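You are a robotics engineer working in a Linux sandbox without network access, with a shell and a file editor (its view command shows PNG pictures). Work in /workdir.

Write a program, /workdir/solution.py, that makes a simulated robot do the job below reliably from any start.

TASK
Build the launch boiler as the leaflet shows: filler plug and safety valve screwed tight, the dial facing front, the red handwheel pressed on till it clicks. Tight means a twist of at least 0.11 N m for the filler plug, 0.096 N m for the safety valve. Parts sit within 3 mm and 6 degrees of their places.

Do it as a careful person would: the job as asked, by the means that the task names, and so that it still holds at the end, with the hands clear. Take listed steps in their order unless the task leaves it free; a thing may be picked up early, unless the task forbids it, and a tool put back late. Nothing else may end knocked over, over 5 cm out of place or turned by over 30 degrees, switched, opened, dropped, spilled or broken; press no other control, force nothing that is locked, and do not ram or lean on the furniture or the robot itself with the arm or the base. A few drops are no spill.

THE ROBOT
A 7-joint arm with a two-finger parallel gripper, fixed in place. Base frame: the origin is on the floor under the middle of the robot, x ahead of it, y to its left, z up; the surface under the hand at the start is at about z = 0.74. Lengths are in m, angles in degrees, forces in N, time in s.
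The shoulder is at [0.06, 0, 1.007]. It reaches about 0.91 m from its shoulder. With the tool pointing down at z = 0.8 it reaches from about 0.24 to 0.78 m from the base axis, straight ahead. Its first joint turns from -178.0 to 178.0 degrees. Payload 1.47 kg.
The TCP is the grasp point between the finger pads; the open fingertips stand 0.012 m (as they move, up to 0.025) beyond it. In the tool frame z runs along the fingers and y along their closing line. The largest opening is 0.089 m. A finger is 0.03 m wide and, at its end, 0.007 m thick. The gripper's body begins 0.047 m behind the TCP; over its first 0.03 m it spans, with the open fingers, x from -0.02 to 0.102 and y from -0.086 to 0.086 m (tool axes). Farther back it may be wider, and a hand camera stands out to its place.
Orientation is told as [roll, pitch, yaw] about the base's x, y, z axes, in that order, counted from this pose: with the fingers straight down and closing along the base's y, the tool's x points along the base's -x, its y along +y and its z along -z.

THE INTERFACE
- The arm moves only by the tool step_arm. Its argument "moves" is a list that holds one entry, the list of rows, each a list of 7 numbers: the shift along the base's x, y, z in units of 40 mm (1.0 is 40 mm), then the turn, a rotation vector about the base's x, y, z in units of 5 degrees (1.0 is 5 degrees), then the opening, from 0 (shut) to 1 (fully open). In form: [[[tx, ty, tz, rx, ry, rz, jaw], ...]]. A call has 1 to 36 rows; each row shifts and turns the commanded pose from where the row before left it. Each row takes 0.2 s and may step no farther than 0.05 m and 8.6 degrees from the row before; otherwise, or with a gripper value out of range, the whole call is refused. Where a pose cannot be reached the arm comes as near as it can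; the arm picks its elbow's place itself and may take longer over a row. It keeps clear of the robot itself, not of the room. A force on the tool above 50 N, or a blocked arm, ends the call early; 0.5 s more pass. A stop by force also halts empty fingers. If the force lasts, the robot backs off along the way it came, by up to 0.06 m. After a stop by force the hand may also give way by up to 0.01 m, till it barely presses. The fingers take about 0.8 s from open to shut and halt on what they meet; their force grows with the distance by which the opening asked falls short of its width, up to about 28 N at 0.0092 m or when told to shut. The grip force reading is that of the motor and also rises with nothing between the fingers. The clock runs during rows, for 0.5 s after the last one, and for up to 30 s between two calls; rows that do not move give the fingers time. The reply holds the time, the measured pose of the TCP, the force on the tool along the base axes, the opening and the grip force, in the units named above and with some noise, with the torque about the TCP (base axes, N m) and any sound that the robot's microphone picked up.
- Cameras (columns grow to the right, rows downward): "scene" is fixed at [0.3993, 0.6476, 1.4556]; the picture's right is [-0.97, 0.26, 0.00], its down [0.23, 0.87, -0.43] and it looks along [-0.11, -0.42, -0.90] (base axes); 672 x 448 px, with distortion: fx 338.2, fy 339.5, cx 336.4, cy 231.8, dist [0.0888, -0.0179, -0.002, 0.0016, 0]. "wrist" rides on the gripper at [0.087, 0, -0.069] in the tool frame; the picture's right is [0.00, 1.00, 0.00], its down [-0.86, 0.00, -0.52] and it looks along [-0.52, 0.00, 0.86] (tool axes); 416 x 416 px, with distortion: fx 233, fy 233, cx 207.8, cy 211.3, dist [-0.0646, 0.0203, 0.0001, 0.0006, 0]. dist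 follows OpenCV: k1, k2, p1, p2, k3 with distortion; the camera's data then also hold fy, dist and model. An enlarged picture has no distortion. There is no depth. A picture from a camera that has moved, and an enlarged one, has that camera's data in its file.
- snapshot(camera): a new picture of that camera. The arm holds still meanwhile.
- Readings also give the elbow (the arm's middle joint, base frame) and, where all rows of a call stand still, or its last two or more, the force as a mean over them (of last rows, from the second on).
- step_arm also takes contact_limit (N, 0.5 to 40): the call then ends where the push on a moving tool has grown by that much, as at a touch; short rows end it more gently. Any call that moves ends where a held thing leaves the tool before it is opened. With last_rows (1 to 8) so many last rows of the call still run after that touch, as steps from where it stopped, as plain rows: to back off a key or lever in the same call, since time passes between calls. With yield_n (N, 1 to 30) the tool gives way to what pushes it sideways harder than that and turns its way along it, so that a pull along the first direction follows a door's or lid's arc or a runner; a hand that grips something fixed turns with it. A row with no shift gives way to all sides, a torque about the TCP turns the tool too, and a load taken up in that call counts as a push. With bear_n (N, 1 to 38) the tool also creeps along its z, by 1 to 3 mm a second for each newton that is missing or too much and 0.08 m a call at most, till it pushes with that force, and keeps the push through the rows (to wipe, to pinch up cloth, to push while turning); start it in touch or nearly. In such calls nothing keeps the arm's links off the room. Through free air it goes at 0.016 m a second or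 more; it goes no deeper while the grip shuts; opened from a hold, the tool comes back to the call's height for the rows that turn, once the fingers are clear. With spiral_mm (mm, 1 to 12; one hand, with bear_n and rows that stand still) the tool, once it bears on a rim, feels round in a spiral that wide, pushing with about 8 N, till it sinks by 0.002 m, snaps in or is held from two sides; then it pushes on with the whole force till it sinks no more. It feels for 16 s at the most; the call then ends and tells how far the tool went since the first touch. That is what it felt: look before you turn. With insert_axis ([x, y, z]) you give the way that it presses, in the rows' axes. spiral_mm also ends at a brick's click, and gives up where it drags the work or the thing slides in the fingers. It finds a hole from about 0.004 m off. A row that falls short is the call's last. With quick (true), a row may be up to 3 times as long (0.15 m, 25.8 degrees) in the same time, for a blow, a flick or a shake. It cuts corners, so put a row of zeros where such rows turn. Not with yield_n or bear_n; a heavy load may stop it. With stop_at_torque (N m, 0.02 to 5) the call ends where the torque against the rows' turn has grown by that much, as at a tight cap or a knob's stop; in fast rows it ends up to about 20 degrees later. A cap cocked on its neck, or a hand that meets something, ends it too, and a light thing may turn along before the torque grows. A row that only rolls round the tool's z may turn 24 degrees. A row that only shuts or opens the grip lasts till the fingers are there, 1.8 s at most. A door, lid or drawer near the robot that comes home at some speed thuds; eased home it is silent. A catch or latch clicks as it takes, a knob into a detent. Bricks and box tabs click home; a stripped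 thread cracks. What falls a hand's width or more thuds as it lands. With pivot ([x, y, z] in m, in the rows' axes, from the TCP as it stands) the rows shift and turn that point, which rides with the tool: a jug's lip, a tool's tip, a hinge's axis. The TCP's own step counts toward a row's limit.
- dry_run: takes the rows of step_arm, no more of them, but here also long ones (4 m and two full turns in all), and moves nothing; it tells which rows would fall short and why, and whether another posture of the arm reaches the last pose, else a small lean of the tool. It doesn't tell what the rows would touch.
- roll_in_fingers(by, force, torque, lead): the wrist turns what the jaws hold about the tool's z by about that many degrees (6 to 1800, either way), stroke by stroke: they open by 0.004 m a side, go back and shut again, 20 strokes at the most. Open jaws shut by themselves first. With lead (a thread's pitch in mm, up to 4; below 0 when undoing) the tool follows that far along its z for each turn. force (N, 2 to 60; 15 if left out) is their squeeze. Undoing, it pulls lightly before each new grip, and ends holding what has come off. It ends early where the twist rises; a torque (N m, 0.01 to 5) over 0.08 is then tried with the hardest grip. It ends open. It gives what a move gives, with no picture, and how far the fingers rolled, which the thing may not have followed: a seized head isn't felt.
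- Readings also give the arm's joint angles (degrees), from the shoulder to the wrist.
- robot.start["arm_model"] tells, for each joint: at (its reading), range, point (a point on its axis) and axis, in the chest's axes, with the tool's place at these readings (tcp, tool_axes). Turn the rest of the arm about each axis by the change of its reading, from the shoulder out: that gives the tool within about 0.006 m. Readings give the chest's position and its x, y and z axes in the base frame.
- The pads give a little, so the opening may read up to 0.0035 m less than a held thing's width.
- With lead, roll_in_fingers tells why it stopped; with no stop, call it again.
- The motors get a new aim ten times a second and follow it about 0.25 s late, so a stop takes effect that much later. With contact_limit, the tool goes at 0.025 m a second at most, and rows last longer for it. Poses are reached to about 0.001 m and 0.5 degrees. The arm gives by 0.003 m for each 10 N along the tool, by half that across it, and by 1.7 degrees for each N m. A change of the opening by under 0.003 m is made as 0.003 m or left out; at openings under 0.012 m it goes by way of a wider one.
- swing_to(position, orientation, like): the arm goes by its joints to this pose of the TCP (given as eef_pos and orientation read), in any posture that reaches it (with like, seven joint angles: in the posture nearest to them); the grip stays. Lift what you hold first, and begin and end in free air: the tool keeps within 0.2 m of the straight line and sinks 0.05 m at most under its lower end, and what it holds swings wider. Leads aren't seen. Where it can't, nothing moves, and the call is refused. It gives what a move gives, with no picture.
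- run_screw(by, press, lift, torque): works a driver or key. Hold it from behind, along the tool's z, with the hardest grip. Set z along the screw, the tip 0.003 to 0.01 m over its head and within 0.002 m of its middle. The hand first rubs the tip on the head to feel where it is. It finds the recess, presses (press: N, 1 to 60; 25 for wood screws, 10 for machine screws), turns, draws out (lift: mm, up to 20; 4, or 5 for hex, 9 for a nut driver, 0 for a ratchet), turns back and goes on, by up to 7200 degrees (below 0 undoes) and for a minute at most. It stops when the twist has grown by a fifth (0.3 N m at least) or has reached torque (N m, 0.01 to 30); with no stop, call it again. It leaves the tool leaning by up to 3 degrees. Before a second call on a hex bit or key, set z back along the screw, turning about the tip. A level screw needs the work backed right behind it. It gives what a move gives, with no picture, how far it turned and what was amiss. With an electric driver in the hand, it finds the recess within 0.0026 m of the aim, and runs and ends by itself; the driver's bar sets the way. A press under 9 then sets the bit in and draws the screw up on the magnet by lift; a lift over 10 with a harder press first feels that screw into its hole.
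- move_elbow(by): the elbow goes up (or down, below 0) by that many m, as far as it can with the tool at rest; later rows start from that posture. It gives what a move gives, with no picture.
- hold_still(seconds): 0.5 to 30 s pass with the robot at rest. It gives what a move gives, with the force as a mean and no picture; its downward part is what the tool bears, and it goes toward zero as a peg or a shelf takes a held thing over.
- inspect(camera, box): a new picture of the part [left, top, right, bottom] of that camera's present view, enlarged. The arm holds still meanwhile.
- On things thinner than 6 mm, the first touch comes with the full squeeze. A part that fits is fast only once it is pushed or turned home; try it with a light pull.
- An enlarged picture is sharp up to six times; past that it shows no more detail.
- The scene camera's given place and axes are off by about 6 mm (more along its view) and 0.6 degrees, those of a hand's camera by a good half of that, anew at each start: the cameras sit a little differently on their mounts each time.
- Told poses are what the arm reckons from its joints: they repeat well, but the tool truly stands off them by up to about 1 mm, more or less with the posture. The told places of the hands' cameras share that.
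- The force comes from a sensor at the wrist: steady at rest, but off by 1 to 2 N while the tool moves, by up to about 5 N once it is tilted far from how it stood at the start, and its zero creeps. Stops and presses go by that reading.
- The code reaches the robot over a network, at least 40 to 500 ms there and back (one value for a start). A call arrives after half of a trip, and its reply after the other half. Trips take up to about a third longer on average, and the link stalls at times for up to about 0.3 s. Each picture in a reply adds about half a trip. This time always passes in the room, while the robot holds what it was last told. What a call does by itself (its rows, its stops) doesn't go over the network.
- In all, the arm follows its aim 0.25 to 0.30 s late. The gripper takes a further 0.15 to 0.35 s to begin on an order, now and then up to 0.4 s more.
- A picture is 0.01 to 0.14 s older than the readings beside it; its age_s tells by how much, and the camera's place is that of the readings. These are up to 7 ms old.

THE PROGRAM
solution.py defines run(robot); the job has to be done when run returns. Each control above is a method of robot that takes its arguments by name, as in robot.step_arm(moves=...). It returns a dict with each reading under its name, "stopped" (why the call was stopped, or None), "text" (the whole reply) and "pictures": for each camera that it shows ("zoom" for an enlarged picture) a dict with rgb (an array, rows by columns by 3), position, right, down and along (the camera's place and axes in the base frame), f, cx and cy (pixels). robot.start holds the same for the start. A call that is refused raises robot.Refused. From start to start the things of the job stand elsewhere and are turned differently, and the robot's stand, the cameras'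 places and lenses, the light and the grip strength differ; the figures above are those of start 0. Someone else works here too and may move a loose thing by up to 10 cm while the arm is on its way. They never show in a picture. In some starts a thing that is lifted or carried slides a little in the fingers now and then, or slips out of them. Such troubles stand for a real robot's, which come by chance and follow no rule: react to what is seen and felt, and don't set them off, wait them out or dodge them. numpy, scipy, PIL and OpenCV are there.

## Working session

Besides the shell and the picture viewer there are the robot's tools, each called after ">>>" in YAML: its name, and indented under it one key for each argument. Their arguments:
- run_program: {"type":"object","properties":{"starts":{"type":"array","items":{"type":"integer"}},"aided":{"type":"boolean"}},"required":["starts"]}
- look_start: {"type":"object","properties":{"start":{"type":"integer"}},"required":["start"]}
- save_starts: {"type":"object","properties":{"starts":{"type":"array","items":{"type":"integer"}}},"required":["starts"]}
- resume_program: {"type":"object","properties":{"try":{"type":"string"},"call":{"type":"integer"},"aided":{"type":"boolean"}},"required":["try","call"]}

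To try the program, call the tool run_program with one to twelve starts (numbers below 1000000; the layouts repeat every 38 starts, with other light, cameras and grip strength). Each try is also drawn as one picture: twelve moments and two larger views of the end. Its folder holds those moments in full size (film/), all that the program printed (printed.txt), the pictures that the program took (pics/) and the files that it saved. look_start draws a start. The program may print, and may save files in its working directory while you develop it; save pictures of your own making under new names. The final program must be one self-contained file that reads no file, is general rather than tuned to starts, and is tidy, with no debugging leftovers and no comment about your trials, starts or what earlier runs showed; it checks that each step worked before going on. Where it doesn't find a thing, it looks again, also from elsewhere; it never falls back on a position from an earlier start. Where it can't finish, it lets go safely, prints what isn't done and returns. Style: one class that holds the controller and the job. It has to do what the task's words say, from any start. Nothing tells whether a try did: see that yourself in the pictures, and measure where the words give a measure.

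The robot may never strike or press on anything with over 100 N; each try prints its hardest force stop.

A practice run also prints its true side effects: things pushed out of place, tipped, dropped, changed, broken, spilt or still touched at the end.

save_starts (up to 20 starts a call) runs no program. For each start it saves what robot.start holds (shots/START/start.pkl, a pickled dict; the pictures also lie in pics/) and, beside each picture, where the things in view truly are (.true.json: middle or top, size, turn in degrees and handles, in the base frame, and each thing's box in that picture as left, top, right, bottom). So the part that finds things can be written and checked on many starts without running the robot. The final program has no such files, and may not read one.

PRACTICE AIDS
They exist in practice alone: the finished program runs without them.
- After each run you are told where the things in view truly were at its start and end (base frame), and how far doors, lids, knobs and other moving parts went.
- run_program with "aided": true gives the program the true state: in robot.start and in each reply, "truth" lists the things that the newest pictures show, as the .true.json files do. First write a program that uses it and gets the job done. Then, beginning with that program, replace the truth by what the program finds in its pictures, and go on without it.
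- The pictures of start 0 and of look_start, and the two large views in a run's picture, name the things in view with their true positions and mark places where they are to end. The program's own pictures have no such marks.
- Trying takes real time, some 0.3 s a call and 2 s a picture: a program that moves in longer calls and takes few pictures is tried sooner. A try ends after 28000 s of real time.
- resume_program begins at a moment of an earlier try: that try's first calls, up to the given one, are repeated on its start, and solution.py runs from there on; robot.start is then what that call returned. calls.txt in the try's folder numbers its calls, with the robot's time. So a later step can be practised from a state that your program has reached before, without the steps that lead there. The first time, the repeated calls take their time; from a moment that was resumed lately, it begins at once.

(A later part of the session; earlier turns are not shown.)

```bash
cd /workdir && sed -n 1,380p src/50_control.py
```

```text
# ------------------------------------------------------------------ the job

class Setback(Exception):
    """A step did not work out; the message says why."""


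class BoilerBuilder:
    """Drives the arm and builds the boiler."""

    def __init__(self, robot):
        self.robot = robot
        self.arm = arm_model(robot.start)
        self.note(robot.start)
        self.opening = OPEN
        self.lens = np.eye(4)
        self.camera = robot.start['pictures']['wrist']
        self.mounts = [inverse(self.tool) @ make_view(self.camera, self.lens).told]
        self.mount = self.mounts[0]
        self.table = 740.0
        self.things = {}
        self.held = None
        self.clutter = np.zeros((0, 3))
        self.clicked = False
        self.shaken = False
        self.unloaded = np.zeros(3)
        self.destination = None
        self.dead_ends = []
        self.trail = []  # DEV

    # -------------------------------------------------------------- moving

    def note(self, reply):
        self.reply = reply
        self.tool = pose(np.array(reply['eef_pos']) * 1000,
                         Rotation.from_euler('xyz', reply['orientation'], degrees=True).as_matrix()) @ TOOL_DOWN
        self.aim = self.tool
        self.joints = np.array(reply['joint angles'], float)
        self.width = reply['width'] * 1000
        self.force = np.array(reply['wrist_force'], float)
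        return reply

    def rows_to(self, poses, start):
        rows = []
        for T in poses:
            rows.append([*((T[:3, 3] - start[:3, 3]) / 40).tolist(),
                         *(rotation_vector(T[:3, :3] @ start[:3, :3].T) / 5).tolist(), float(self.opening / OPEN)])
            start = T
        return rows

    def follow(self, poses, step=40.0, rest=1, **options):
        """Moves the tool through the poses; gives the reason if it was stopped on the way."""
        way = [self.aim]
        for T in poses:
            way += between(way[-1], T, step, min(8.0, step))
        way += way[-1:] * rest
        for first in range(0, len(way) - 1, 36):
            self.step(self.rows_to(way[first + 1:first + 37], way[first]), **options)
            if self.reply['stopped']:
                return self.reply['stopped']
            self.aim = way[min(first + 36, len(way) - 1)]
        return None

    def step(self, rows, **options):
        """One call of the arm; a load that has left the fingers meanwhile is a setback."""
        try:
            self.note(self.robot.step_arm(moves=[rows], **options))
        except self.robot.Refused as refusal:
            raise Setback(f'the arm refused a move: {refusal}')
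        if 'heard' in self.reply['text']: self.say('heard', self.reply['text'].partition('heard:')[2])  # DEV
        if self.reply['stopped']: self.say('stopped:', self.reply['stopped'], self.force)  # DEV
        self.clicked |= any(sound in self.reply['text'].partition('heard:')[2] for sound in ('snap', 'click'))
        if self.held is not None and (self.width < self.opening + 1.5 or 'left the tool' in (self.reply['stopped'] or '')):
            self.lose_load()

    def lose_load(self):
        part, self.held, self.shaken, self.destination = self.held, None, True, None
        part.last_seen, part.T = (self.tool @ part.grip)[:3, 3], None
        raise Setback(f'the {part.name} slipped out of the fingers')

    def settle_at(self, tool, within=0.3):
        """Steps to a pose close by until the readings agree with it."""
        for _ in range(4):
            if apart(tool, self.tool) <= within or self.follow([tool @ inverse(self.tool) @ self.aim], step=4, rest=2):
                break

    def feel_to(self, tool, step):
        """Moves slowly to a pose close by; tells whether it got there without meeting anything."""
        return any(not self.follow([tool], step=step, contact_limit=limit) for limit in (4, 5))

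    def set_opening(self, opening):
        self.opening = float(np.clip(opening, 0, OPEN))
        self.follow([self.aim], rest=3)

    def obstacles(self, *without):
        """Points on everything that stands on the table."""
        return np.vstack([self.clutter] + [moved(thing.T, thing.shape.cloud) for thing in self.things.values()
                                           if thing.T is not None and thing is not self.held
                                           and not any(thing is other for other in without)])

    def ground_gap(self, points, rim=1.0):
        """The least height of a set of points over the table, or over the board with a rim round it."""
        level = np.full(points.shape[:-1], self.table)
        if 'board' in self.things:
            board = self.things['board']
            level[beyond(board.shape, moved(inverse(board.T), points)[..., :2]) < rim] += BOARD_THICKNESS
        return (points[..., 2] - level).min(-1)

    def room_at(self, tool, width, cloud):
        """The hand's clearance at a pose."""
        return min(hand_gaps(tool, width, cloud)[0], self.ground_gap(moved(tool, hand_corners(width))))

    def is_free(self, way, cloud, margin=8.0):
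        """Whether hand, load and forearm keep clear along a way of (tool pose, joints)."""
        for tool, joints in way:
            if self.room_at(tool, round(self.width), cloud) < margin:
                return False
            if self.held is not None:
                T, shape = tool @ self.held.grip, self.held.shape
                if min(beyond(shape, moved(inverse(T), cloud)).min(), self.ground_gap(moved(T, shape.cloud))) < margin:
                    return False
            if joints is not None and not self.forearm_is_clear(joints, cloud):
                return False
        return True

    def forearm_is_clear(self, joints, cloud):
        points = forward(self.arm, joints)[1]
        links = np.vstack([np.linspace(points[3], points[5], 8), points[6:]])
        high = cloud[cloud[:, 2] > links[:, 2].min() - 85]
        return links[:, 2].min() > self.table + 95 and not (np.linalg.norm(high[:, None] - links, axis=2) < 85).any()

    def raised(self, tool, height, seed):
        """A reachable pose over the given one, drawn toward the robot if need be, and its joints."""
        inward = unit((self.arm.points[0] - tool[:3, 3]) * (1, 1, 0))
        for pull in (0, 20, 45, 80, 120):
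            T = pose(Z * max(0, height - tool[2, 3]) + inward * pull) @ tool
            joints = joints_for(self.arm, T, seed)
            if joints is not None:
                return T, joints
        return None

    def routes(self, goal):
        """Clear ways to the goal: up as far as is needed, across as the joints turn, and down; or out and in along the fingers too."""
        if apart(goal, self.tool) < 15:
            yield [goal]
        end, cloud = joints_for(self.arm, goal), self.obstacles()
        near = np.linalg.norm((goal - self.tool)[:2, 3]) < 70
        for out, back in ((0, 0), (0, 50), (40, 0), (40, 50)) if end is not None else ():
            start, finish = self.tool @ shift(z=-out), goal @ shift(z=-back)
            for height in self.table + np.array([0, 90, 130, 170, 210, 250, 290, 340][0 if near else 2:]):
                first, last = self.raised(start, height, self.joints), self.raised(finish, height, end)
                if first is None or last is None:
                    continue
                count = int(max(np.linalg.norm(last[0][:3, 3] - first[0][:3, 3]) / 15, abs(last[1] - first[1]).max() / 4)) + 1
                across = [(forward(self.arm, q)[0], q) for q in np.linspace(first[1], last[1], count + 1)[1:-1]]
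                rise, descent = [start, first[0]][out == 0:], [last[0], finish, goal][::1 + (back == 0)]
                legs = poses_on([self.tool] + rise)[1:] + poses_on(descent)[:-1]
                if self.is_free(across[1:], cloud) and self.is_free([(T, None) for T in legs], cloud, 1.0):
                    yield rise + [T for T, _ in across[1::2]] + descent

    def can_follow(self, way):
        """Asks the arm whether it would get along the way, for it also keeps clear of itself."""
        way = way[::-1][::1 + len(way) // 37][::-1]
        try:
            return 'fall short' not in self.robot.dry_run(moves=[self.rows_to(way, self.aim)])['text']
        except self.robot.Refused:
            return False

    def come_to_rest(self):
        """In free air the pose asked for is the one that is read; presses and stops leave the two apart."""
        if apart(self.aim, self.tool) > 1.5:
            self.follow([self.aim], rest=2)
            self.aim = self.tool

    def travel(self, goal, speed=40.0):
        """Takes the tool through free air to the goal."""
        self.destination = goal
        for attempt in range(3):
            self.come_to_rest()
            way = next(filter(self.can_follow, islice(self.routes(goal), 4)), None)
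            stopped = self.follow(way, step=speed) if way else 'no clear way'
            if not stopped:
                if apart(self.aim, self.tool) > 1.5: self.say('off by', departure(self.aim, self.tool))  # DEV
                self.come_to_rest()
                if 1.5 < apart(goal, self.tool) < 25:
                    stopped = self.follow([goal], step=10)
            if not stopped and apart(goal, self.tool) < 4:
                return
            self.say('travel:', stopped, '%.1f' % apart(goal, self.tool), np.round(self.joints), np.round(joints_for(self.arm, goal) if way else 0))  # DEV
            if attempt < 2:
                self.reset_posture(goal)
        raise Setback(f'the arm did not get there: {stopped or "it fell short"}')

    def ill_luck(self, tool):
        """What it costs to go again near poses at which the present step has come to nothing."""
        return 1.5 * sum(np.linalg.norm((T - tool)[:3, 3]) < 80 and np.linalg.norm(rotation_vector(inverse(T) @ tool)) < 20
                         for T in self.dead_ends)

    def rise(self):
        """Takes the hand gently out from between things, and high over the table."""
        outward, cloud = unit((self.tool[:3, 3] - self.arm.points[0]) * (1, 1, 0)), self.obstacles()
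        starts = [self.tool @ shift(z=-30), shift(z=30) @ self.tool, pose(30 * Z + 30 * outward) @ self.tool]
        for start in sorted(starts, key=lambda T: -round(self.room_at(T, round(self.width), cloud) / 10)):
            high = self.raised(start, self.table + 320, self.joints)
            if high is not None and self.can_follow([start, high[0]]):
                if not self.follow([start], step=5, rest=0, contact_limit=10):
                    self.follow([high[0]], step=25)
                return

    def reset_posture(self, goal):
        """Rises, and swings by the joints to an elbow-up posture high over the goal."""
        self.rise()
        last = self.raised(goal, self.table + 340, None)
        if last is not None and self.tool[2, 3] > self.table + 220:
            T, joints = last
            orientation = Rotation.from_matrix((T @ TOOL_DOWN)[:3, :3]).as_euler('xyz', degrees=True)
            try:
                self.note(self.robot.swing_to(position=(T[:3, 3] / 1000).tolist(), orientation=orientation.tolist(),
                                              like=joints.tolist()))
            except self.robot.Refused:
                pass

    # -------------------------------------------------------------- looking

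    def look(self, points=None, detail=None):
        """A picture from the hand's camera, enlarged about the points; in several parts if `detail` (mm a pixel) needs it."""
        wrist = self.camera
        size = np.array(wrist['rgb'].shape[1::-1])
        low, high, side = np.zeros(2), size, size.min()
        if points is not None:
            p = moved(inverse(self.tool @ self.mount @ self.lens), points)
            rays = p[:, :2] / np.maximum(p[:, 2:], 1.0)
            square = np.minimum((rays ** 2).sum(1, keepdims=True), 2.0)
            pixels = rays * (1 + wrist['dist'][0] * square + wrist['dist'][1] * square ** 2) * wrist['f'] + (wrist['cx'], wrist['cy'])
            low, high = (pixels.min(0) - 4).clip(0, size), (pixels.max(0) + 4).clip(0, size)
            side = np.clip(min(max(high - low), detail * side * wrist['f'] / p[:, 2].mean() if detail else side), 70, side)
        counts = np.maximum(1, np.ceil((high - low - 0.15 * side) / (side - 6))).astype(int)
        us, vs = (np.clip((low[k] + high[k] - side) / 2 + (np.arange(n) - (n - 1) / 2) * (side - 6), 0, size[k] - side)
                  for k, n in enumerate(counts))
        picture = stitched([self.robot.inspect(camera='wrist', box=[int(u), int(v), int(u) + int(side), int(v) + int(side)])
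                            ['pictures']['zoom'] for v in vs for u in us])
        view = make_view(picture, self.lens)
        if len(self.mounts) < 30:
            self.mounts.append(inverse(self.tool) @ view.told)
            self.mount = pose(np.median([T[:3, 3] for T in self.mounts], axis=0),
                              Rotation.from_matrix([T[:3, :3] for T in self.mounts]).mean().as_matrix())
        self.tool = view.tool = view.told @ inverse(self.mount)
        view.width = self.width
        view.blockers = [(hand_model(round(self.width, 1)), view.tool)]
        self.keep(view, picture)  # DEV
        return view

    def viewpoint(self, target, azimuth, elevation, distance, above):
        """The tool pose from which the camera sees the target along the azimuth, so far above its picture's middle."""
        slope = angle_between(self.mount[:3, 2], Z)
        R = turn(Z, azimuth) @ turn(Y, elevation - 90 + slope - above) @ TOOL_DOWN
        ray = (turn(Z, azimuth) @ turn(Y, elevation))[:3, 0]
        return pose(np.asarray(target) - ray * distance - R[:3, :3] @ self.mount[:3, 3]) @ R

    def go_to_viewpoint(self, target, azimuth, elevation, distance, above=6.0, subject=None):
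        """Goes to the clear and comfortable viewpoint that comes nearest to the one asked for."""
        cloud, choices = self.obstacles(), []
        others = self.obstacles(subject) - target
        others = others[others[:, 2] > 0]
        for swerve in (0, 20, -20, 45, -45, 75, -75, 110, -110):
            for flatter in (0, 10, 20, -10, -20):
                for farther in (0, 50, 100):
                    tool = self.viewpoint(target, azimuth + swerve, elevation - flatter, distance + farther, above)
                    choices.append((abs(swerve) / 30 + abs(flatter) / 12 + farther / 50 + self.ill_luck(tool), tool))
        best = (np.inf, None)
        for cost, tool in sorted(choices, key=lambda choice: choice[0]):
            if subject is not None and cost < best[0]:
                ray = unit((tool @ self.mount)[:3, 3] - target)
                aside = np.linalg.norm(np.cross(others[others @ ray > 10], ray), axis=1).min(initial=99)
                cost += max(0, 15 - aside) / 4
            if cost < best[0]:
                joints = joints_for(self.arm, tool)
                if cost + awkwardness(joints) < best[0] and self.is_free([(tool, joints)], cloud, 14):
                    best = (cost + awkwardness(joints), tool)
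        if best[1] is None:
            raise Setback('no place to look from')
        self.travel(best[1])

    def add(self, name, kind, T):
        self.things[name] = SimpleNamespace(name=name, kind=kind, shape=SHAPES[kind], T=T, last_seen=None, host=None,
                                            done=False, tries=0, searches=0, doubts=0, tried_holds=Counter())
        return self.things[name]

    def board_views(self):
        """Pictures that may show the board: the fixed camera's, then the hand's from one place after another."""
        size = self.robot.start['pictures']['scene']['rgb'].shape[1::-1]
        yield make_view(self.robot.inspect(camera='scene', box=[0, 0, *size])['pictures']['zoom'], np.eye(4))
        for azimuth in (30, 0, 60, -30):
            tool = self.viewpoint(moved(turn(Z, azimuth), (480, 0, self.table)), azimuth + 90, 70, 520, 5)
            self.reset_posture(tool)
            self.travel(tool)
            yield self.look()

    def find_bedplate(self):
        """Finds the board roughly, then the bedplate on it and how the camera sits on the hand."""
        for view in self.board_views():
            middle = onto_level(view, view.centre, self.table + BOARD_THICKNESS)
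            board = board_guess(view, pose(middle), 420, range(0, 360, 3), 6.0)
            self.add('board', 'board', board)
            self.add('bedplate', 'bedplate', board @ shift(z=BOARD_THICKNESS))
            self.clutter = moved(board, UNSEEN)
            try:
                if self.calibrate():
                    return
            except Setback:
                pass
        raise Setback('the bedplate was not found')

    def calibrate(self):
        """Fits the camera's seat to views of the fingers and from all round the bedplate; tells whether they agree."""
        bedplate = self.things['bedplate']
        T, views, fingers = bedplate.T, [], []
        for azimuth, elevation in ((180, 80), (180, 48), (-90, 86), (0, 48), (0, 88), (-90, 64)):
            self.go_to_viewpoint(moved(T, (30, -5, 0)), heading(T[:3, 0]) + azimuth, elevation, 270 if views else 350)
            views.append(self.look(moved(T, bedplate.shape.cloud * (1.1 if views else 1.4))))
            if len(views) == 1:
                T = board_guess(views[0], T, 50, range(-5, 6), 2.0)
            views.append(self.look(moved(T, [(x, y, 5) for x in (-80, 80) for y in (-45, 45)])))
        for opening in (30, OPEN):
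            self.set_opening(opening)
            shape = hand_model(round(self.width, 1), 3)
            view = self.look(moved(self.tool, shape.cloud), 0.25)
            view.blockers = []
            fingers.append([shape, view.tool, [view], (1e-3,) * 6])
        every, tries = views + [finger[2][0] for finger in fingers], []
        for depth in range(-12, 13, 3):
            lens = fit_lens(fingers, every, shift(z=depth), (8, 4, 2.5, 1.5, 1, 0.7))
            tries.append((sum(edge_support(*finger[:3])[0] for finger in fingers), lens))
        things = [[bedplate.shape, T, views, (8, 8, 0.01, 0.01, 0.01, 3)]] + fingers
        lens = fit_lens(things, every, max(tries, key=lambda one: one[0])[1], (7, 5, 3))
        things[0][3] = (8, 8, 8, 0.01, 0.01, 3)
        lens = fit_lens(things, every, lens, (2.5, 1.5, 1, 0.7, 0.5))
        T = things[0][1]
        support = [edge_support(*thing[:3])[0] for thing in things]
        print('lens', lens[:3, 3].round(1), rotation_vector(lens).round(2), T[:3, 3].round(1), np.round(support, 2))  # DEV
        if support[0] < 0.5 or min(support) < 0.35:
            return False
        self.lens, self.table = lens, T[2, 3] - 2 * BOARD_THICKNESS
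        bedplate.T, self.things['board'].T = T, T @ shift(z=-BOARD_THICKNESS)
        return True

    def sweep(self, swerve=0):
        """Fine pictures of the board and the table round it, each spot from two or more sides, and wide ones."""
        board = self.things['board'].T
        views, wide_views = [], []
        for xs, azimuth in (((-270, 30, 330), 180), ((330, 30, -270), 0)):
            for x in xs:
                self.go_to_viewpoint(moved(board, (x, -30, 0)), heading(board[:3, 0]) + azimuth + swerve, 66, 430, 8)
                views.append(self.look(moved(board, [(x + dx, y, 0) for dx in (-175, 175) for y in (-245, 195)]), 0.62))
                wide_views.append(self.look())
        return views, wide_views

    def prepare(self, views, *subjects):
        """Copies of the views that have their paints and know what may stand in the way of the subjects."""
        blockers = [(thing.shape, self.tool @ thing.grip if thing is self.held else thing.T) for thing in self.things.values()
                    if thing.T is not None and thing.kind not in ('board', 'bedplate', 'racks')
                    and not any(thing is subject for subject in subjects)]
        for view in views:
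            if view.paints is None:
                view.paints = paint_maps(view, self.wood)
            open_pixels(view)
        return [SimpleNamespace(**{**vars(view), 'blockers': view.blockers[:1] + blockers}) for view in views]

    def steady(self, views):
        """Corrects each view's camera by the board and the bedplate."""
        for view in views:
            fit_lens([[self.things[name].shape, self.things[name].T, [view], (1e-3,) * 6] for name in ('board', 'bedplate')],
                     [view], self.lens, (4, 2.5, 1.5, 1), (0.7, 0.15))
        return views

    def survey(self):
        """Looks the table over and finds the leaflet and the parts."""
        board = self.things['board'].T
        views, wide_views = self.sweep()
        self.wood = wood_tone(views, board)
        leaflet = leaflet_guess(wide_views, board, self.wood)
```

```bash
cd /workdir && sed -n 381,730p src/50_control.py
```

```text
        self.add('leaflet', 'leaflet', fit(SHAPES['leaflet'], leaflet, wide_views, (8, 5, 3, 2), (8, 5, 5, 1, 0.3, 2)))
        self.add('racks', 'racks', board)
        for name, _, _ in STEPS:
            self.add(name, name.rstrip(' 12'), board @ RACKED[name] if name in RACKED else None)
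        found = self.find_missing(self.steady(views), (-440, 500), (-242, 215))
        for part in [self.things[name] for name, _, _ in STEPS if name not in RACKED]:
            try:
                if part.name not in found or found[part.name].support < 0.55 or found[part.name].outside > 0.3:
                    self.locate(part)
            except Setback as setback:
                print(setback)
        self.clutter = np.zeros((0, 3))

    def find_missing(self, views, xs, ys, perched=False):
        """Looks for all parts whose place is not known, in a stretch of the board's frame; gives the sightings by name."""
        missing, found = [thing for thing in self.things.values() if thing.T is None], {}
        known = [(thing.shape, thing.T) for thing in self.things.values()
                 if thing.T is not None and thing.kind not in ('board', 'racks')]
        for one in find_parts([thing.kind for thing in missing], self.prepare(views), self.things['board'].T,
                              np.arange(*xs, 2.0), np.arange(*ys, 2.0), known, perched):
            part = next(thing for thing in missing if thing.kind == one.kind and thing.T is None)
            part.T, found[part.name] = one.T, one
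            self.say('found', one.kind, self.where(one.T), 's%.2f i%.2f o%.2f' % (one.support, one.inside, one.outside))  # DEV
        return found

    def views_round(self, centre, extent, swerve, elevation):
        """Pictures from three sides of a box with the given centre and half sizes in the board's frame."""
        board, views = self.things['board'].T, []
        middle, corners = moved(board, centre), moved(board, centre + np.where(CORNERS, extent, np.negative(extent)))
        for azimuth, slope in ((-50, elevation), (10, 85), (50, elevation)):
            self.go_to_viewpoint(middle, heading(middle) + azimuth + swerve / 2, slope, 360)
            views.append(self.look(corners, 0.6))
        return views

    def search_for(self, part):
        """Looks for a part round the place where it was last seen, then all over the table; it may also lie on the boiler."""
        board, swerve = self.things['board'].T, (0, 40, -40, 75, -75)[part.searches % 5]
        part.searches += 1
        if part.last_seen is not None:
            x, y, _ = moved(inverse(board), part.last_seen)
            part.last_seen, perched = None, beyond(SHAPES['bedplate'], np.array([x, y])) < 70
            views = self.views_round((x, y, 0), (130, 130, 0), swerve, 56)
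            if perched:
                views += self.views_round(*BOILER, swerve, 50)
            self.find_missing(self.steady(views), (x - 150, x + 150), (y - 150, y + 150), perched)
        if part.T is None:
            views = self.steady(self.sweep(swerve)[0] + self.views_round(*BOILER, -swerve, 50))
            self.check_places(views)
            self.find_missing(views, (-480, 540), (-242, 240), True)
        if part.T is None:
            raise Setback(f'the {part.name} was not found')

    def check_places(self, views):
        """Forgets the places of loose parts that the views show to be empty."""
        for part in self.things.values():
            if part.kind in KINDS and part.T is not None and part.host is None and part is not self.held:
                middle = moved(part.T, part.shape.middle)
                own = best_views(self.prepare(views, part), middle, 2)
                if own and in_sight(own[0], moved(part.T, part.shape.cloud[::20])).mean() > 0.7:
                    one = fitted(part.kind, part.T, own, (3, 2, 1.2), (1.5, 1.5, 0.5, 2, 2, 2))
                    if one.support < 0.33 and one.inside < one.outside + 0.15:
                        self.say('gone', part.name, 's%.2f i%.2f o%.2f' % (one.support, one.inside, one.outside))  # DEV
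                        part.T, part.last_seen = None, middle

    def look_at(self, part, T, margin=8.0):
        return self.look(moved(T, np.where(CORNERS, part.shape.high + margin, part.shape.low - margin)))

    def locate(self, part):
        """Finds where a part lies now, from above and from the side; gives the views."""
        searches = part.searches
        for _ in range(4):
            if part.T is None:
                part.last_seen = part.last_seen if part.searches == searches else None
                self.search_for(part)
            middle = moved(part.T, part.shape.middle)
            self.go_to_viewpoint(middle, heading(middle) + 50, 85, 240, subject=part)
            self.check_places([self.look(middle + 150 * sphere(20) * (1, 1, 0))])
            for other in [thing for thing in self.things.values() if thing.T is None and thing.last_seen is not None]:
                if other is not part and other.T is None and np.linalg.norm(other.last_seen - middle) < 200:
                    self.search_for(other)
            if part.T is None:
                continue
            views = [self.look_at(part, part.T, 12)]
            azimuth, normal = heading(middle) - 50, part.T[:3, 1]
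            if part.kind == 'shield' and abs(normal[2]) < 0.7:
                azimuth = heading(normal * np.sign(normal @ (turn(Z, azimuth)[:3, 0] - 10 * Z)))
            self.go_to_viewpoint(middle, azimuth, 48, 150 + part.shape.reach, subject=part)
            views = self.prepare(views + [self.look_at(part, part.T, 12)], part)
            for view in views:
                view.play = 0.6
            one = max((fitted(part.kind, part.T, views, (*wide, 2, 1.2, 0.7)) for wide in ((4, 3), ())), key=lambda one: one.worth)
            rivals = [one] + sightings(part.kind, [middle], views, self.things['board'].T)[:1]
            one = max([one] + [polished(part.kind, rival.T, views) for rival in rivals], key=lambda one: one.worth)
            self.say('located', part.name, self.where(one.T), 's%.2f i%.2f o%.2f' % (one.support, one.inside, one.outside), 'moved %.1f' % np.linalg.norm(moved(one.T, part.shape.middle) - middle))  # DEV
            singles = [edge_support(part.shape, one.T, [view]) for view in one.views]
            if one.support > 0.42 and has_its_paint(one, 0) and all(support > 0.3 or count < 20 for support, count in singles):
                part.T = one.T
                return views
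            part.T, part.last_seen = None, middle
        raise Setback(f'the {part.name} was not made out')

    # -------------------------------------------------------------- choosing a grip

    def stance(self, hold, T, cloud, drop):
        """For each offset of a hold on a part at T: what it costs, the opening to come or go with, and the lift it needs."""
        tool = T @ hold.frame
        corners = moved(tool, hand_corners(hold.width))
        corners = corners[corners[:, 2] < corners[:, 2].min() + 14]
        floor = self.ground_gap(corners + (hold.offsets @ tool[:3, :3].T)[:, None])
        lift = np.clip(1.5 - floor, 0, drop)
        costs, openings = np.full((2, len(floor)), np.inf)
        usable = floor + lift > -0.1
        if usable.any():
            shut = hand_gaps(tool, hold.width, cloud, hold.offsets[usable], most=8.0)
            for spare, penalty in ((6.5, 0), (3.0, 0.4), (1.8, 2.0)):
                opening = min(OPEN, hold.width + 2 * spare)
                gap = np.minimum(shut, hand_gaps(tool, opening, cloud, hold.offsets[usable], most=8.0))
                cost = np.full(len(floor), np.inf)
                cost[usable] = np.where(gap > 1, 2 / np.maximum(gap, 1), np.inf) + penalty
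                openings[cost < costs], costs = opening, np.minimum(cost, costs)
        return costs + 1 / np.maximum(floor + lift, 0.5) + lift / 3, openings, lift

    def posture_cost(self, tool, cloud):
        """What it costs the arm to stand at a pose, from which it must be able to draw back and to rise."""
        joints = joints_for(self.arm, tool)
        if joints is None or not self.forearm_is_clear(joints, cloud) or not self.raised(tool, tool[2, 3] + 30, joints):
            return np.inf
        near, far = (awkwardness(joints_for(self.arm, tool @ shift(z=-back), joints)) for back in (40, 60))
        return max(awkwardness(joints), near, min(far, near + 2)) + self.ill_luck(tool)

    def best_stances(self, hold, poses, cloud, bound, drop=0.0):
        """For each offset of a hold, the cheapest of the part's (cost, pose) pairs: its cost, pose and opening."""
        best, openings, chosen = np.full(len(hold.costs), np.inf), np.zeros(len(hold.costs)), np.zeros((len(hold.costs), 4, 4))
        for extra, T in poses:
            extra += lean_cost(T @ hold.frame)
            if extra >= bound:
                continue
            costs, opening, lift = self.stance(hold, T, cloud, drop)
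            costs += np.linalg.norm(hold.centres @ (T @ hold.frame)[:2, :3].T, axis=1) / 60
            better = costs + extra < np.minimum(best, bound)
            if better.any():
                costs += extra + self.posture_cost(T @ hold.frame @ pose(hold.offsets[np.where(better, costs, np.inf).argmin()]), cloud)
                better = costs < best
                best[better], openings[better], chosen[better] = costs[better], opening[better], T
                chosen[better, 2, 3] += lift[better]
        return best, chosen, openings

    def plan_move(self, part, T, goals, bound, drop=0.0):
        """The cheapest grip that takes the part from T to one of the (cost, pose) pairs which goals(hold) gives."""
        traits, cloud = KINDS[part.kind], self.obstacles(part)
        T = shift(z=np.clip(-self.ground_gap(moved(T, part.shape.cloud), -3), 0, 2)) @ T
        if traits.round and abs(T[2, 2]) < 0.95:
            T = T @ turn(Z, heading(T[2, :2]) + 90 * (part.kind == 'valve'))
        starts = [(0, about_middle(part.kind, T, flip) @ spin) for flip in traits.flips
                  for spin in (traits.turns if traits.round else traits.turns[:1])]
        hopes = [(hold.costs.min() + min(lean_cost(start @ hold.frame) for _, start in starts)
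                  + min((cost + lean_cost(goal @ hold.frame) for cost, goal in goals(hold)), default=np.inf), hold)
                 for hold in holds(part.kind)]
        plan = None
        for hope, hold in sorted(hopes, key=lambda one: one[0]):
            if hope + 0.7 >= bound:
                break
            taking, start, opening = self.best_stances(hold, starts, cloud, bound)
            taking += part.tried_holds[hold.width, hold.pitch]
            if taking.min() < bound:
                leaving, goal, release = self.best_stances(hold, goals(hold), cloud, bound - taking.min(), drop)
                k = (hold.costs + taking + leaving).argmin()
                if hold.costs[k] + taking[k] + leaving[k] < bound:
                    bound = hold.costs[k] + taking[k] + leaving[k]
                    plan = SimpleNamespace(cost=bound, start=start[k], goal=goal[k], opening=opening[k], release=release[k],
                                           width=hold.width, grip=inverse(hold.frame @ pose(hold.offsets[k])), pitch=hold.pitch,
                                           contact=hold.centres[k] - hold.offsets[k], spin=None)
        return plan

    def crowding(self, part, spots):
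        """How awkward it is to take a part from each of the spots: for the things round it, the board's edge and the reach."""
        board, cloud = self.things['board'], self.obstacles(part)
        room = cKDTree(cloud[:, :2]).query(spots[:, :2])[0]
        tall = cKDTree(cloud[cloud[:, 2] > board.T[2, 3] + 25, :2]).query(spots[:, :2])[0]
        outside = beyond(board.shape, moved(inverse(board.T), spots)[:, :2]).clip(0)
        return (40 / np.maximum(room - 0.7 * min(part.shape.reach, 50), 3) + 80 / np.maximum(tall, 8) + outside / 15
                + abs(np.linalg.norm(spots[:, :2], axis=1) - 500) / 150)

    def free_spots(self, part, count):
        """Places on the board with room to put a part down, best first."""
        spots = moved(self.things['board'].T, [(x, y, 0) for x in range(-300, 400, 10) for y in range(-180, 90, 10)])
        costs, chosen = self.crowding(part, spots), []
        for _ in range(count):
            chosen.append(spots[costs.argmin()])
            costs[np.linalg.norm(spots - chosen[-1], axis=1) < 90] = np.inf
        return chosen

    def resting(self, part, spot, attitude):
        """The pose of a part that is turned so and touches the ground at the spot."""
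        T = attitude @ pose(-part.shape.middle)
        return pose(spot - Z * moved(T, part.shape.cloud)[:, 2].min()) @ T

    def has_room(self, part, T, *but):
        """Whether nothing is in the way of a part at the pose but the given things and the board."""
        others = self.obstacles(part, self.things['board'], *but)
        return cKDTree(moved(T, part.shape.cloud)).query(others, distance_upper_bound=5)[0].min() > 2

    def plan(self, part):
        """A move into the part's seat if there is one; else one that stands it up, or lays it down handier."""
        plan = self.plan_final(part, part.T, 7) or self.plan_standing(part, part.T) or self.plan_final(part, part.T, 14)
        return plan or self.plan_lying(part)

    def plan_final(self, part, T, bound, spins=None):
        seat = self.seat(part)
        goals = [(0, seat @ spin) for spin in spins or KINDS[part.kind].turns]
        plan = self.plan_move(part, T, lambda hold: goals, bound)
        if plan is not None:
            plan.spin = inverse(seat) @ plan.goal
        return plan

    def plan_standing(self, part, T):
        """A move that stands the part up, to be gripped anew.

        It goes on the board or in its holder; a shield on end against a saddle, the dial into its socket facing another way."""
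        shape, board = part.shape, self.things['board'].T
        if part.kind == 'dial':
            return self.plan_final(part, T, 14, [turn(Z, angle) for angle in (90, 180, 270)])
        if part.kind in ('barrel', 'bend', 'shield'):
            places = [board @ RACKED[part.name] @ spin for spin in KINDS[part.kind].turns]
            if part.kind == 'shield':
                places = [self.things['bedplate'].T @ turn(Z, side) @ shift(83, horn, 0.4) @ turn(Y, -11) @ turn(Z, face)
                          @ shift(25, 0, 50) @ turn(Y, -90) @ about(shape.middle, turn(Y, end))
                          for side in (0, 180) for horn in (28, -28) for face in (90, -90) for end in (0, 180)]
            if any(apart(place, T) < 15 for place in places):
                return None
            holders = [self.things[name] for name in ('racks', 'bedplate', 'saddle 1', 'saddle 2')]
            sequels = [(self.plan_final(part, place, 14), place) for place in places if self.has_room(part, place, *holders)]
            places = [(sequel.cost / 2, place) for sequel, place in sequels if sequel]
            return self.plan_move(part, T, lambda hold: places, 16)
        base = shape.cloud[shape.cloud[:, 2] < shape.low[2] + 0.1, :2].max(0).min()
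        lean = 0.45 * heading((shape.middle[2] - shape.low[2], base))
        if lean < 7 and part.kind != 'saddle':
            return None
        spots = self.free_spots(part, 2)

        @lru_cache(None)
        def goals(axis, sign):
            return [(rank / 3 + share ** 3 / 2, self.resting(part, spot, turn(Z, yaw) @ turn(axis, -sign * lean * share)))
                    for rank, spot in enumerate(spots) for share in (0, 1, 1.7)[:1 + 2 * abs(sign)] for yaw in range(0, 360, 30)]
        return self.plan_move(part, T, lambda hold: goals(tuple(hold.axis), int(np.sign(hold.pitch))), 12, 5.0)

    def plan_lying(self, part):
        """A move that lays the part down in the open, so that it can be taken on from there."""
        flat = X if KINDS[part.kind].round and part.kind != 'valve' else KINDS[part.kind].lands[0].axis
        attitudes, spots = [swing(flat, Z), swing(-flat, Z)], self.free_spots(part, 4)
        if part.kind == 'barrel':
            attitudes = [turn(Z, heading(part.T[:3, 0])) @ turn(X, 70 * np.sign(part.T[2, 1]))]
            spots.append(np.r_[moved(part.T, part.shape.middle)[:2], self.table + BOARD_THICKNESS])
        groups = [[self.resting(part, spot, turn(Z, yaw) @ attitude) for spot in spots]
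                  for attitude in attitudes for yaw in range(0, 360, 45)]
        groups = [[T for T in group if self.has_room(part, T)] for group in groups]
        while any(groups):
            plan = self.plan_move(part, part.T, lambda hold: [(0, T) for group in groups for T in group], 16, 3.0)
            if plan is None or self.plan_final(part, plan.goal, 7) or self.plan_standing(part, plan.goal) \
                    or self.plan_final(part, plan.goal, 10):
                return plan
            groups = [group for group in groups if all(apart(T, plan.goal) > 5 for T in group)]
        return None

    def push_ways(self, part):
        """The (cost, direction, length) of straight pushes that take a part to more open ground, best first."""
        cloud, own = self.obstacles(part), moved(part.T, part.shape.cloud)
        middle, heights = moved(part.T, part.shape.middle), cloud[:, 2] - own[:, 2].min()
        walls = cKDTree(cloud[(heights > 2.5) & (heights < max(14, np.ptp(own[:, 2]))), :2])
        core = (middle + 0.6 * (own[::7] - middle))[:, :2]
        least = min(0.7 * walls.query(core)[0].min(), 0.35 * part.shape.reach)
        ways = [(way, length) for way in (turn(Z, yaw)[:3, 0] for yaw in range(0, 360, 15)) for length in (20, 40, 60)
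                if walls.query(core + np.arange(0, length + 1, 2)[:, None, None] * way[:2])[0].min() > least]
        costs = self.crowding(part, np.array([middle] + [middle + way * length for way, length in ways]))
        return sorted(((cost + length / 50, way, length) for cost, (way, length) in zip(costs[1:], ways) if cost < costs[0] + 1),
                      key=lambda one: one[0])

    def plan_push(self, part):
        """Tool poses from and to which the shut fingers push a part that cannot be gripped where it lies."""
        cloud, own = self.obstacles(part), moved(part.T, part.shape.cloud)
        middle, floor, height = moved(part.T, part.shape.middle), own[:, 2].min(), np.ptp(own[:, 2])
        near = cloud[np.linalg.norm(cloud - middle, axis=1) < 380]
        leans = [turn(Y, pitch) for pitch in (0, 25, -25, 50, -50, 68, -68)] + [turn(X, roll) for roll in (20, -20, 40, -40)]
        choices = [(cost + lean_cost(lean @ TOOL_DOWN) + abs(side) / 12 + 2 * share + spin % 90 / 60, way, length, spin, lean, side, share)
                   for cost, way, length in self.push_ways(part) for spin in range(0, 360, 45) for lean in leans
                   for side in (0, 8, -8) for share in (0.15, 0.6)]
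        for _, way, length, spin, lean, side, share in sorted(choices, key=lambda choice: choice[0]):
            R = turn(Z, heading(way) + spin) @ lean @ TOOL_DOWN
            tips = moved(R, hand_corners(0))
            tips = tips[tips[:, 2] < tips[:, 2].min() + max(2, min(height, 20) * (1 - share))]
            aside = np.cross(Z, way)
            start = pose(way * ((own @ way).min() - (tips @ way).max() - 2.5) + aside * (middle @ aside + side - (tips @ aside).mean())
                         + Z * (floor + max(1.8, share * min(height, 20)) - tips[:, 2].min())) @ R
            path = [pose(way * s) @ start for s in np.arange(0, length + 4, 4)]
            lifted = [T @ shift(z=-z) for T in (start, path[-1]) for z in (15, 30, 45)]
            if all(self.room_at(T, 0, near) > 1.2 for T in path + lifted) and hand_gaps(start, 0, own)[0] > 1 \
                    and self.posture_cost(start, cloud) + self.posture_cost(path[-1], cloud) < 4:
                return start, path[-1]
        raise Setback(f'there is no grip for the {part.name}')

    # -------------------------------------------------------------- handling

    def reach_for(self, part, plan, views):
        """Looks at a part once more from just over it, and puts the open fingers round it."""
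        tool = plan.start @ inverse(plan.grip)
        own = moved(inverse(tool), moved(plan.start, part.shape.cloud))
        back = shift(z=np.clip(own[:, 2].min() - tip_reach(plan.opening) - 10, -70, -25))
        while joints_for(self.arm, tool @ back) is None and back[2, 3] < -20:
            back = back @ shift(z=5)
        self.set_opening(plan.opening)
        self.travel(tool @ back)
        last = self.prepare([self.look_at(part, part.T)], part)
        one = fitted(part.kind, part.T, last + views, (2, 1.2, 0.7, 0.5), (2, 2, 2, 3, 3, 3))
        support, count = edge_support(part.shape, one.T, last)
        self.say('hover', self.where(one.T), 's%.2f last %.2f' % (one.support, support))  # DEV
        if support < 0.35 and count > 15:
            part.T, part.last_seen, self.destination = None, tool[:3, 3], None
            raise Setback(f'the {part.name} is no longer there')
        tool, part.T = one.T @ inverse(part.T) @ tool, one.T @ inverse(part.T) @ plan.start
        self.follow([tool @ back], step=10, rest=0)
        if not (self.feel_to(tool @ shift(z=-8), 4) and self.feel_to(tool, 1.5)) and apart(tool, self.tool) > 2.5:
            self.follow([self.tool @ back], step=10)
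            raise Setback(f'the fingers met something on the way to the {part.name}')
        self.settle_at(tool, 0.5)

    def pick(self, part, plan, views):
        """Takes a part as planned and lifts it clear."""
        self.reach_for(part, plan, views)
        if np.ptp(moved(part.T, part.shape.cloud)[:, 2]) < 7.5:
            self.set_opening(min(plan.opening, plan.width + 6))
            self.bear_down(2, 4)
            self.say('touch down', self.where(inverse(plan.start @ inverse(plan.grip)) @ self.tool, 1), self.force)  # DEV
        x, _, z = moved(inverse(self.tool) @ part.T @ inverse(plan.grip), plan.contact) - plan.contact
        self.set_opening(plan.width - 12)
        self.say('grip', 'w%.1f of %.1f' % (self.width, plan.width), self.reply['grasp_force'], self.force, np.round((x, z), 1))  # DEV
        if abs(self.width - plan.width) > 3:
            self.let_go(plan.opening)
            raise Setback(f'the fingers missed the {part.name}')
        part.grip, part.contact, part.room, self.held = shift(x, 0, z) @ plan.grip, plan.contact, plan.opening, part
        out = part.T[:3, 2] if part.T[2, 2] > 0.99 else Z
        if self.follow([pose(out * 14) @ self.aim], step=3, rest=0, contact_limit=18):
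            self.let_go(plan.opening)
            raise Setback(f'the {part.name} did not come free')
        above = self.raised(self.aim, self.aim[2, 3] + 25, self.joints)
        if above is not None:
            self.follow([above[0]], step=10, rest=0)
        self.mishap(part)  # DEV

    def push(self, part):
        """Pushes a part into the open with the shut fingers."""
```

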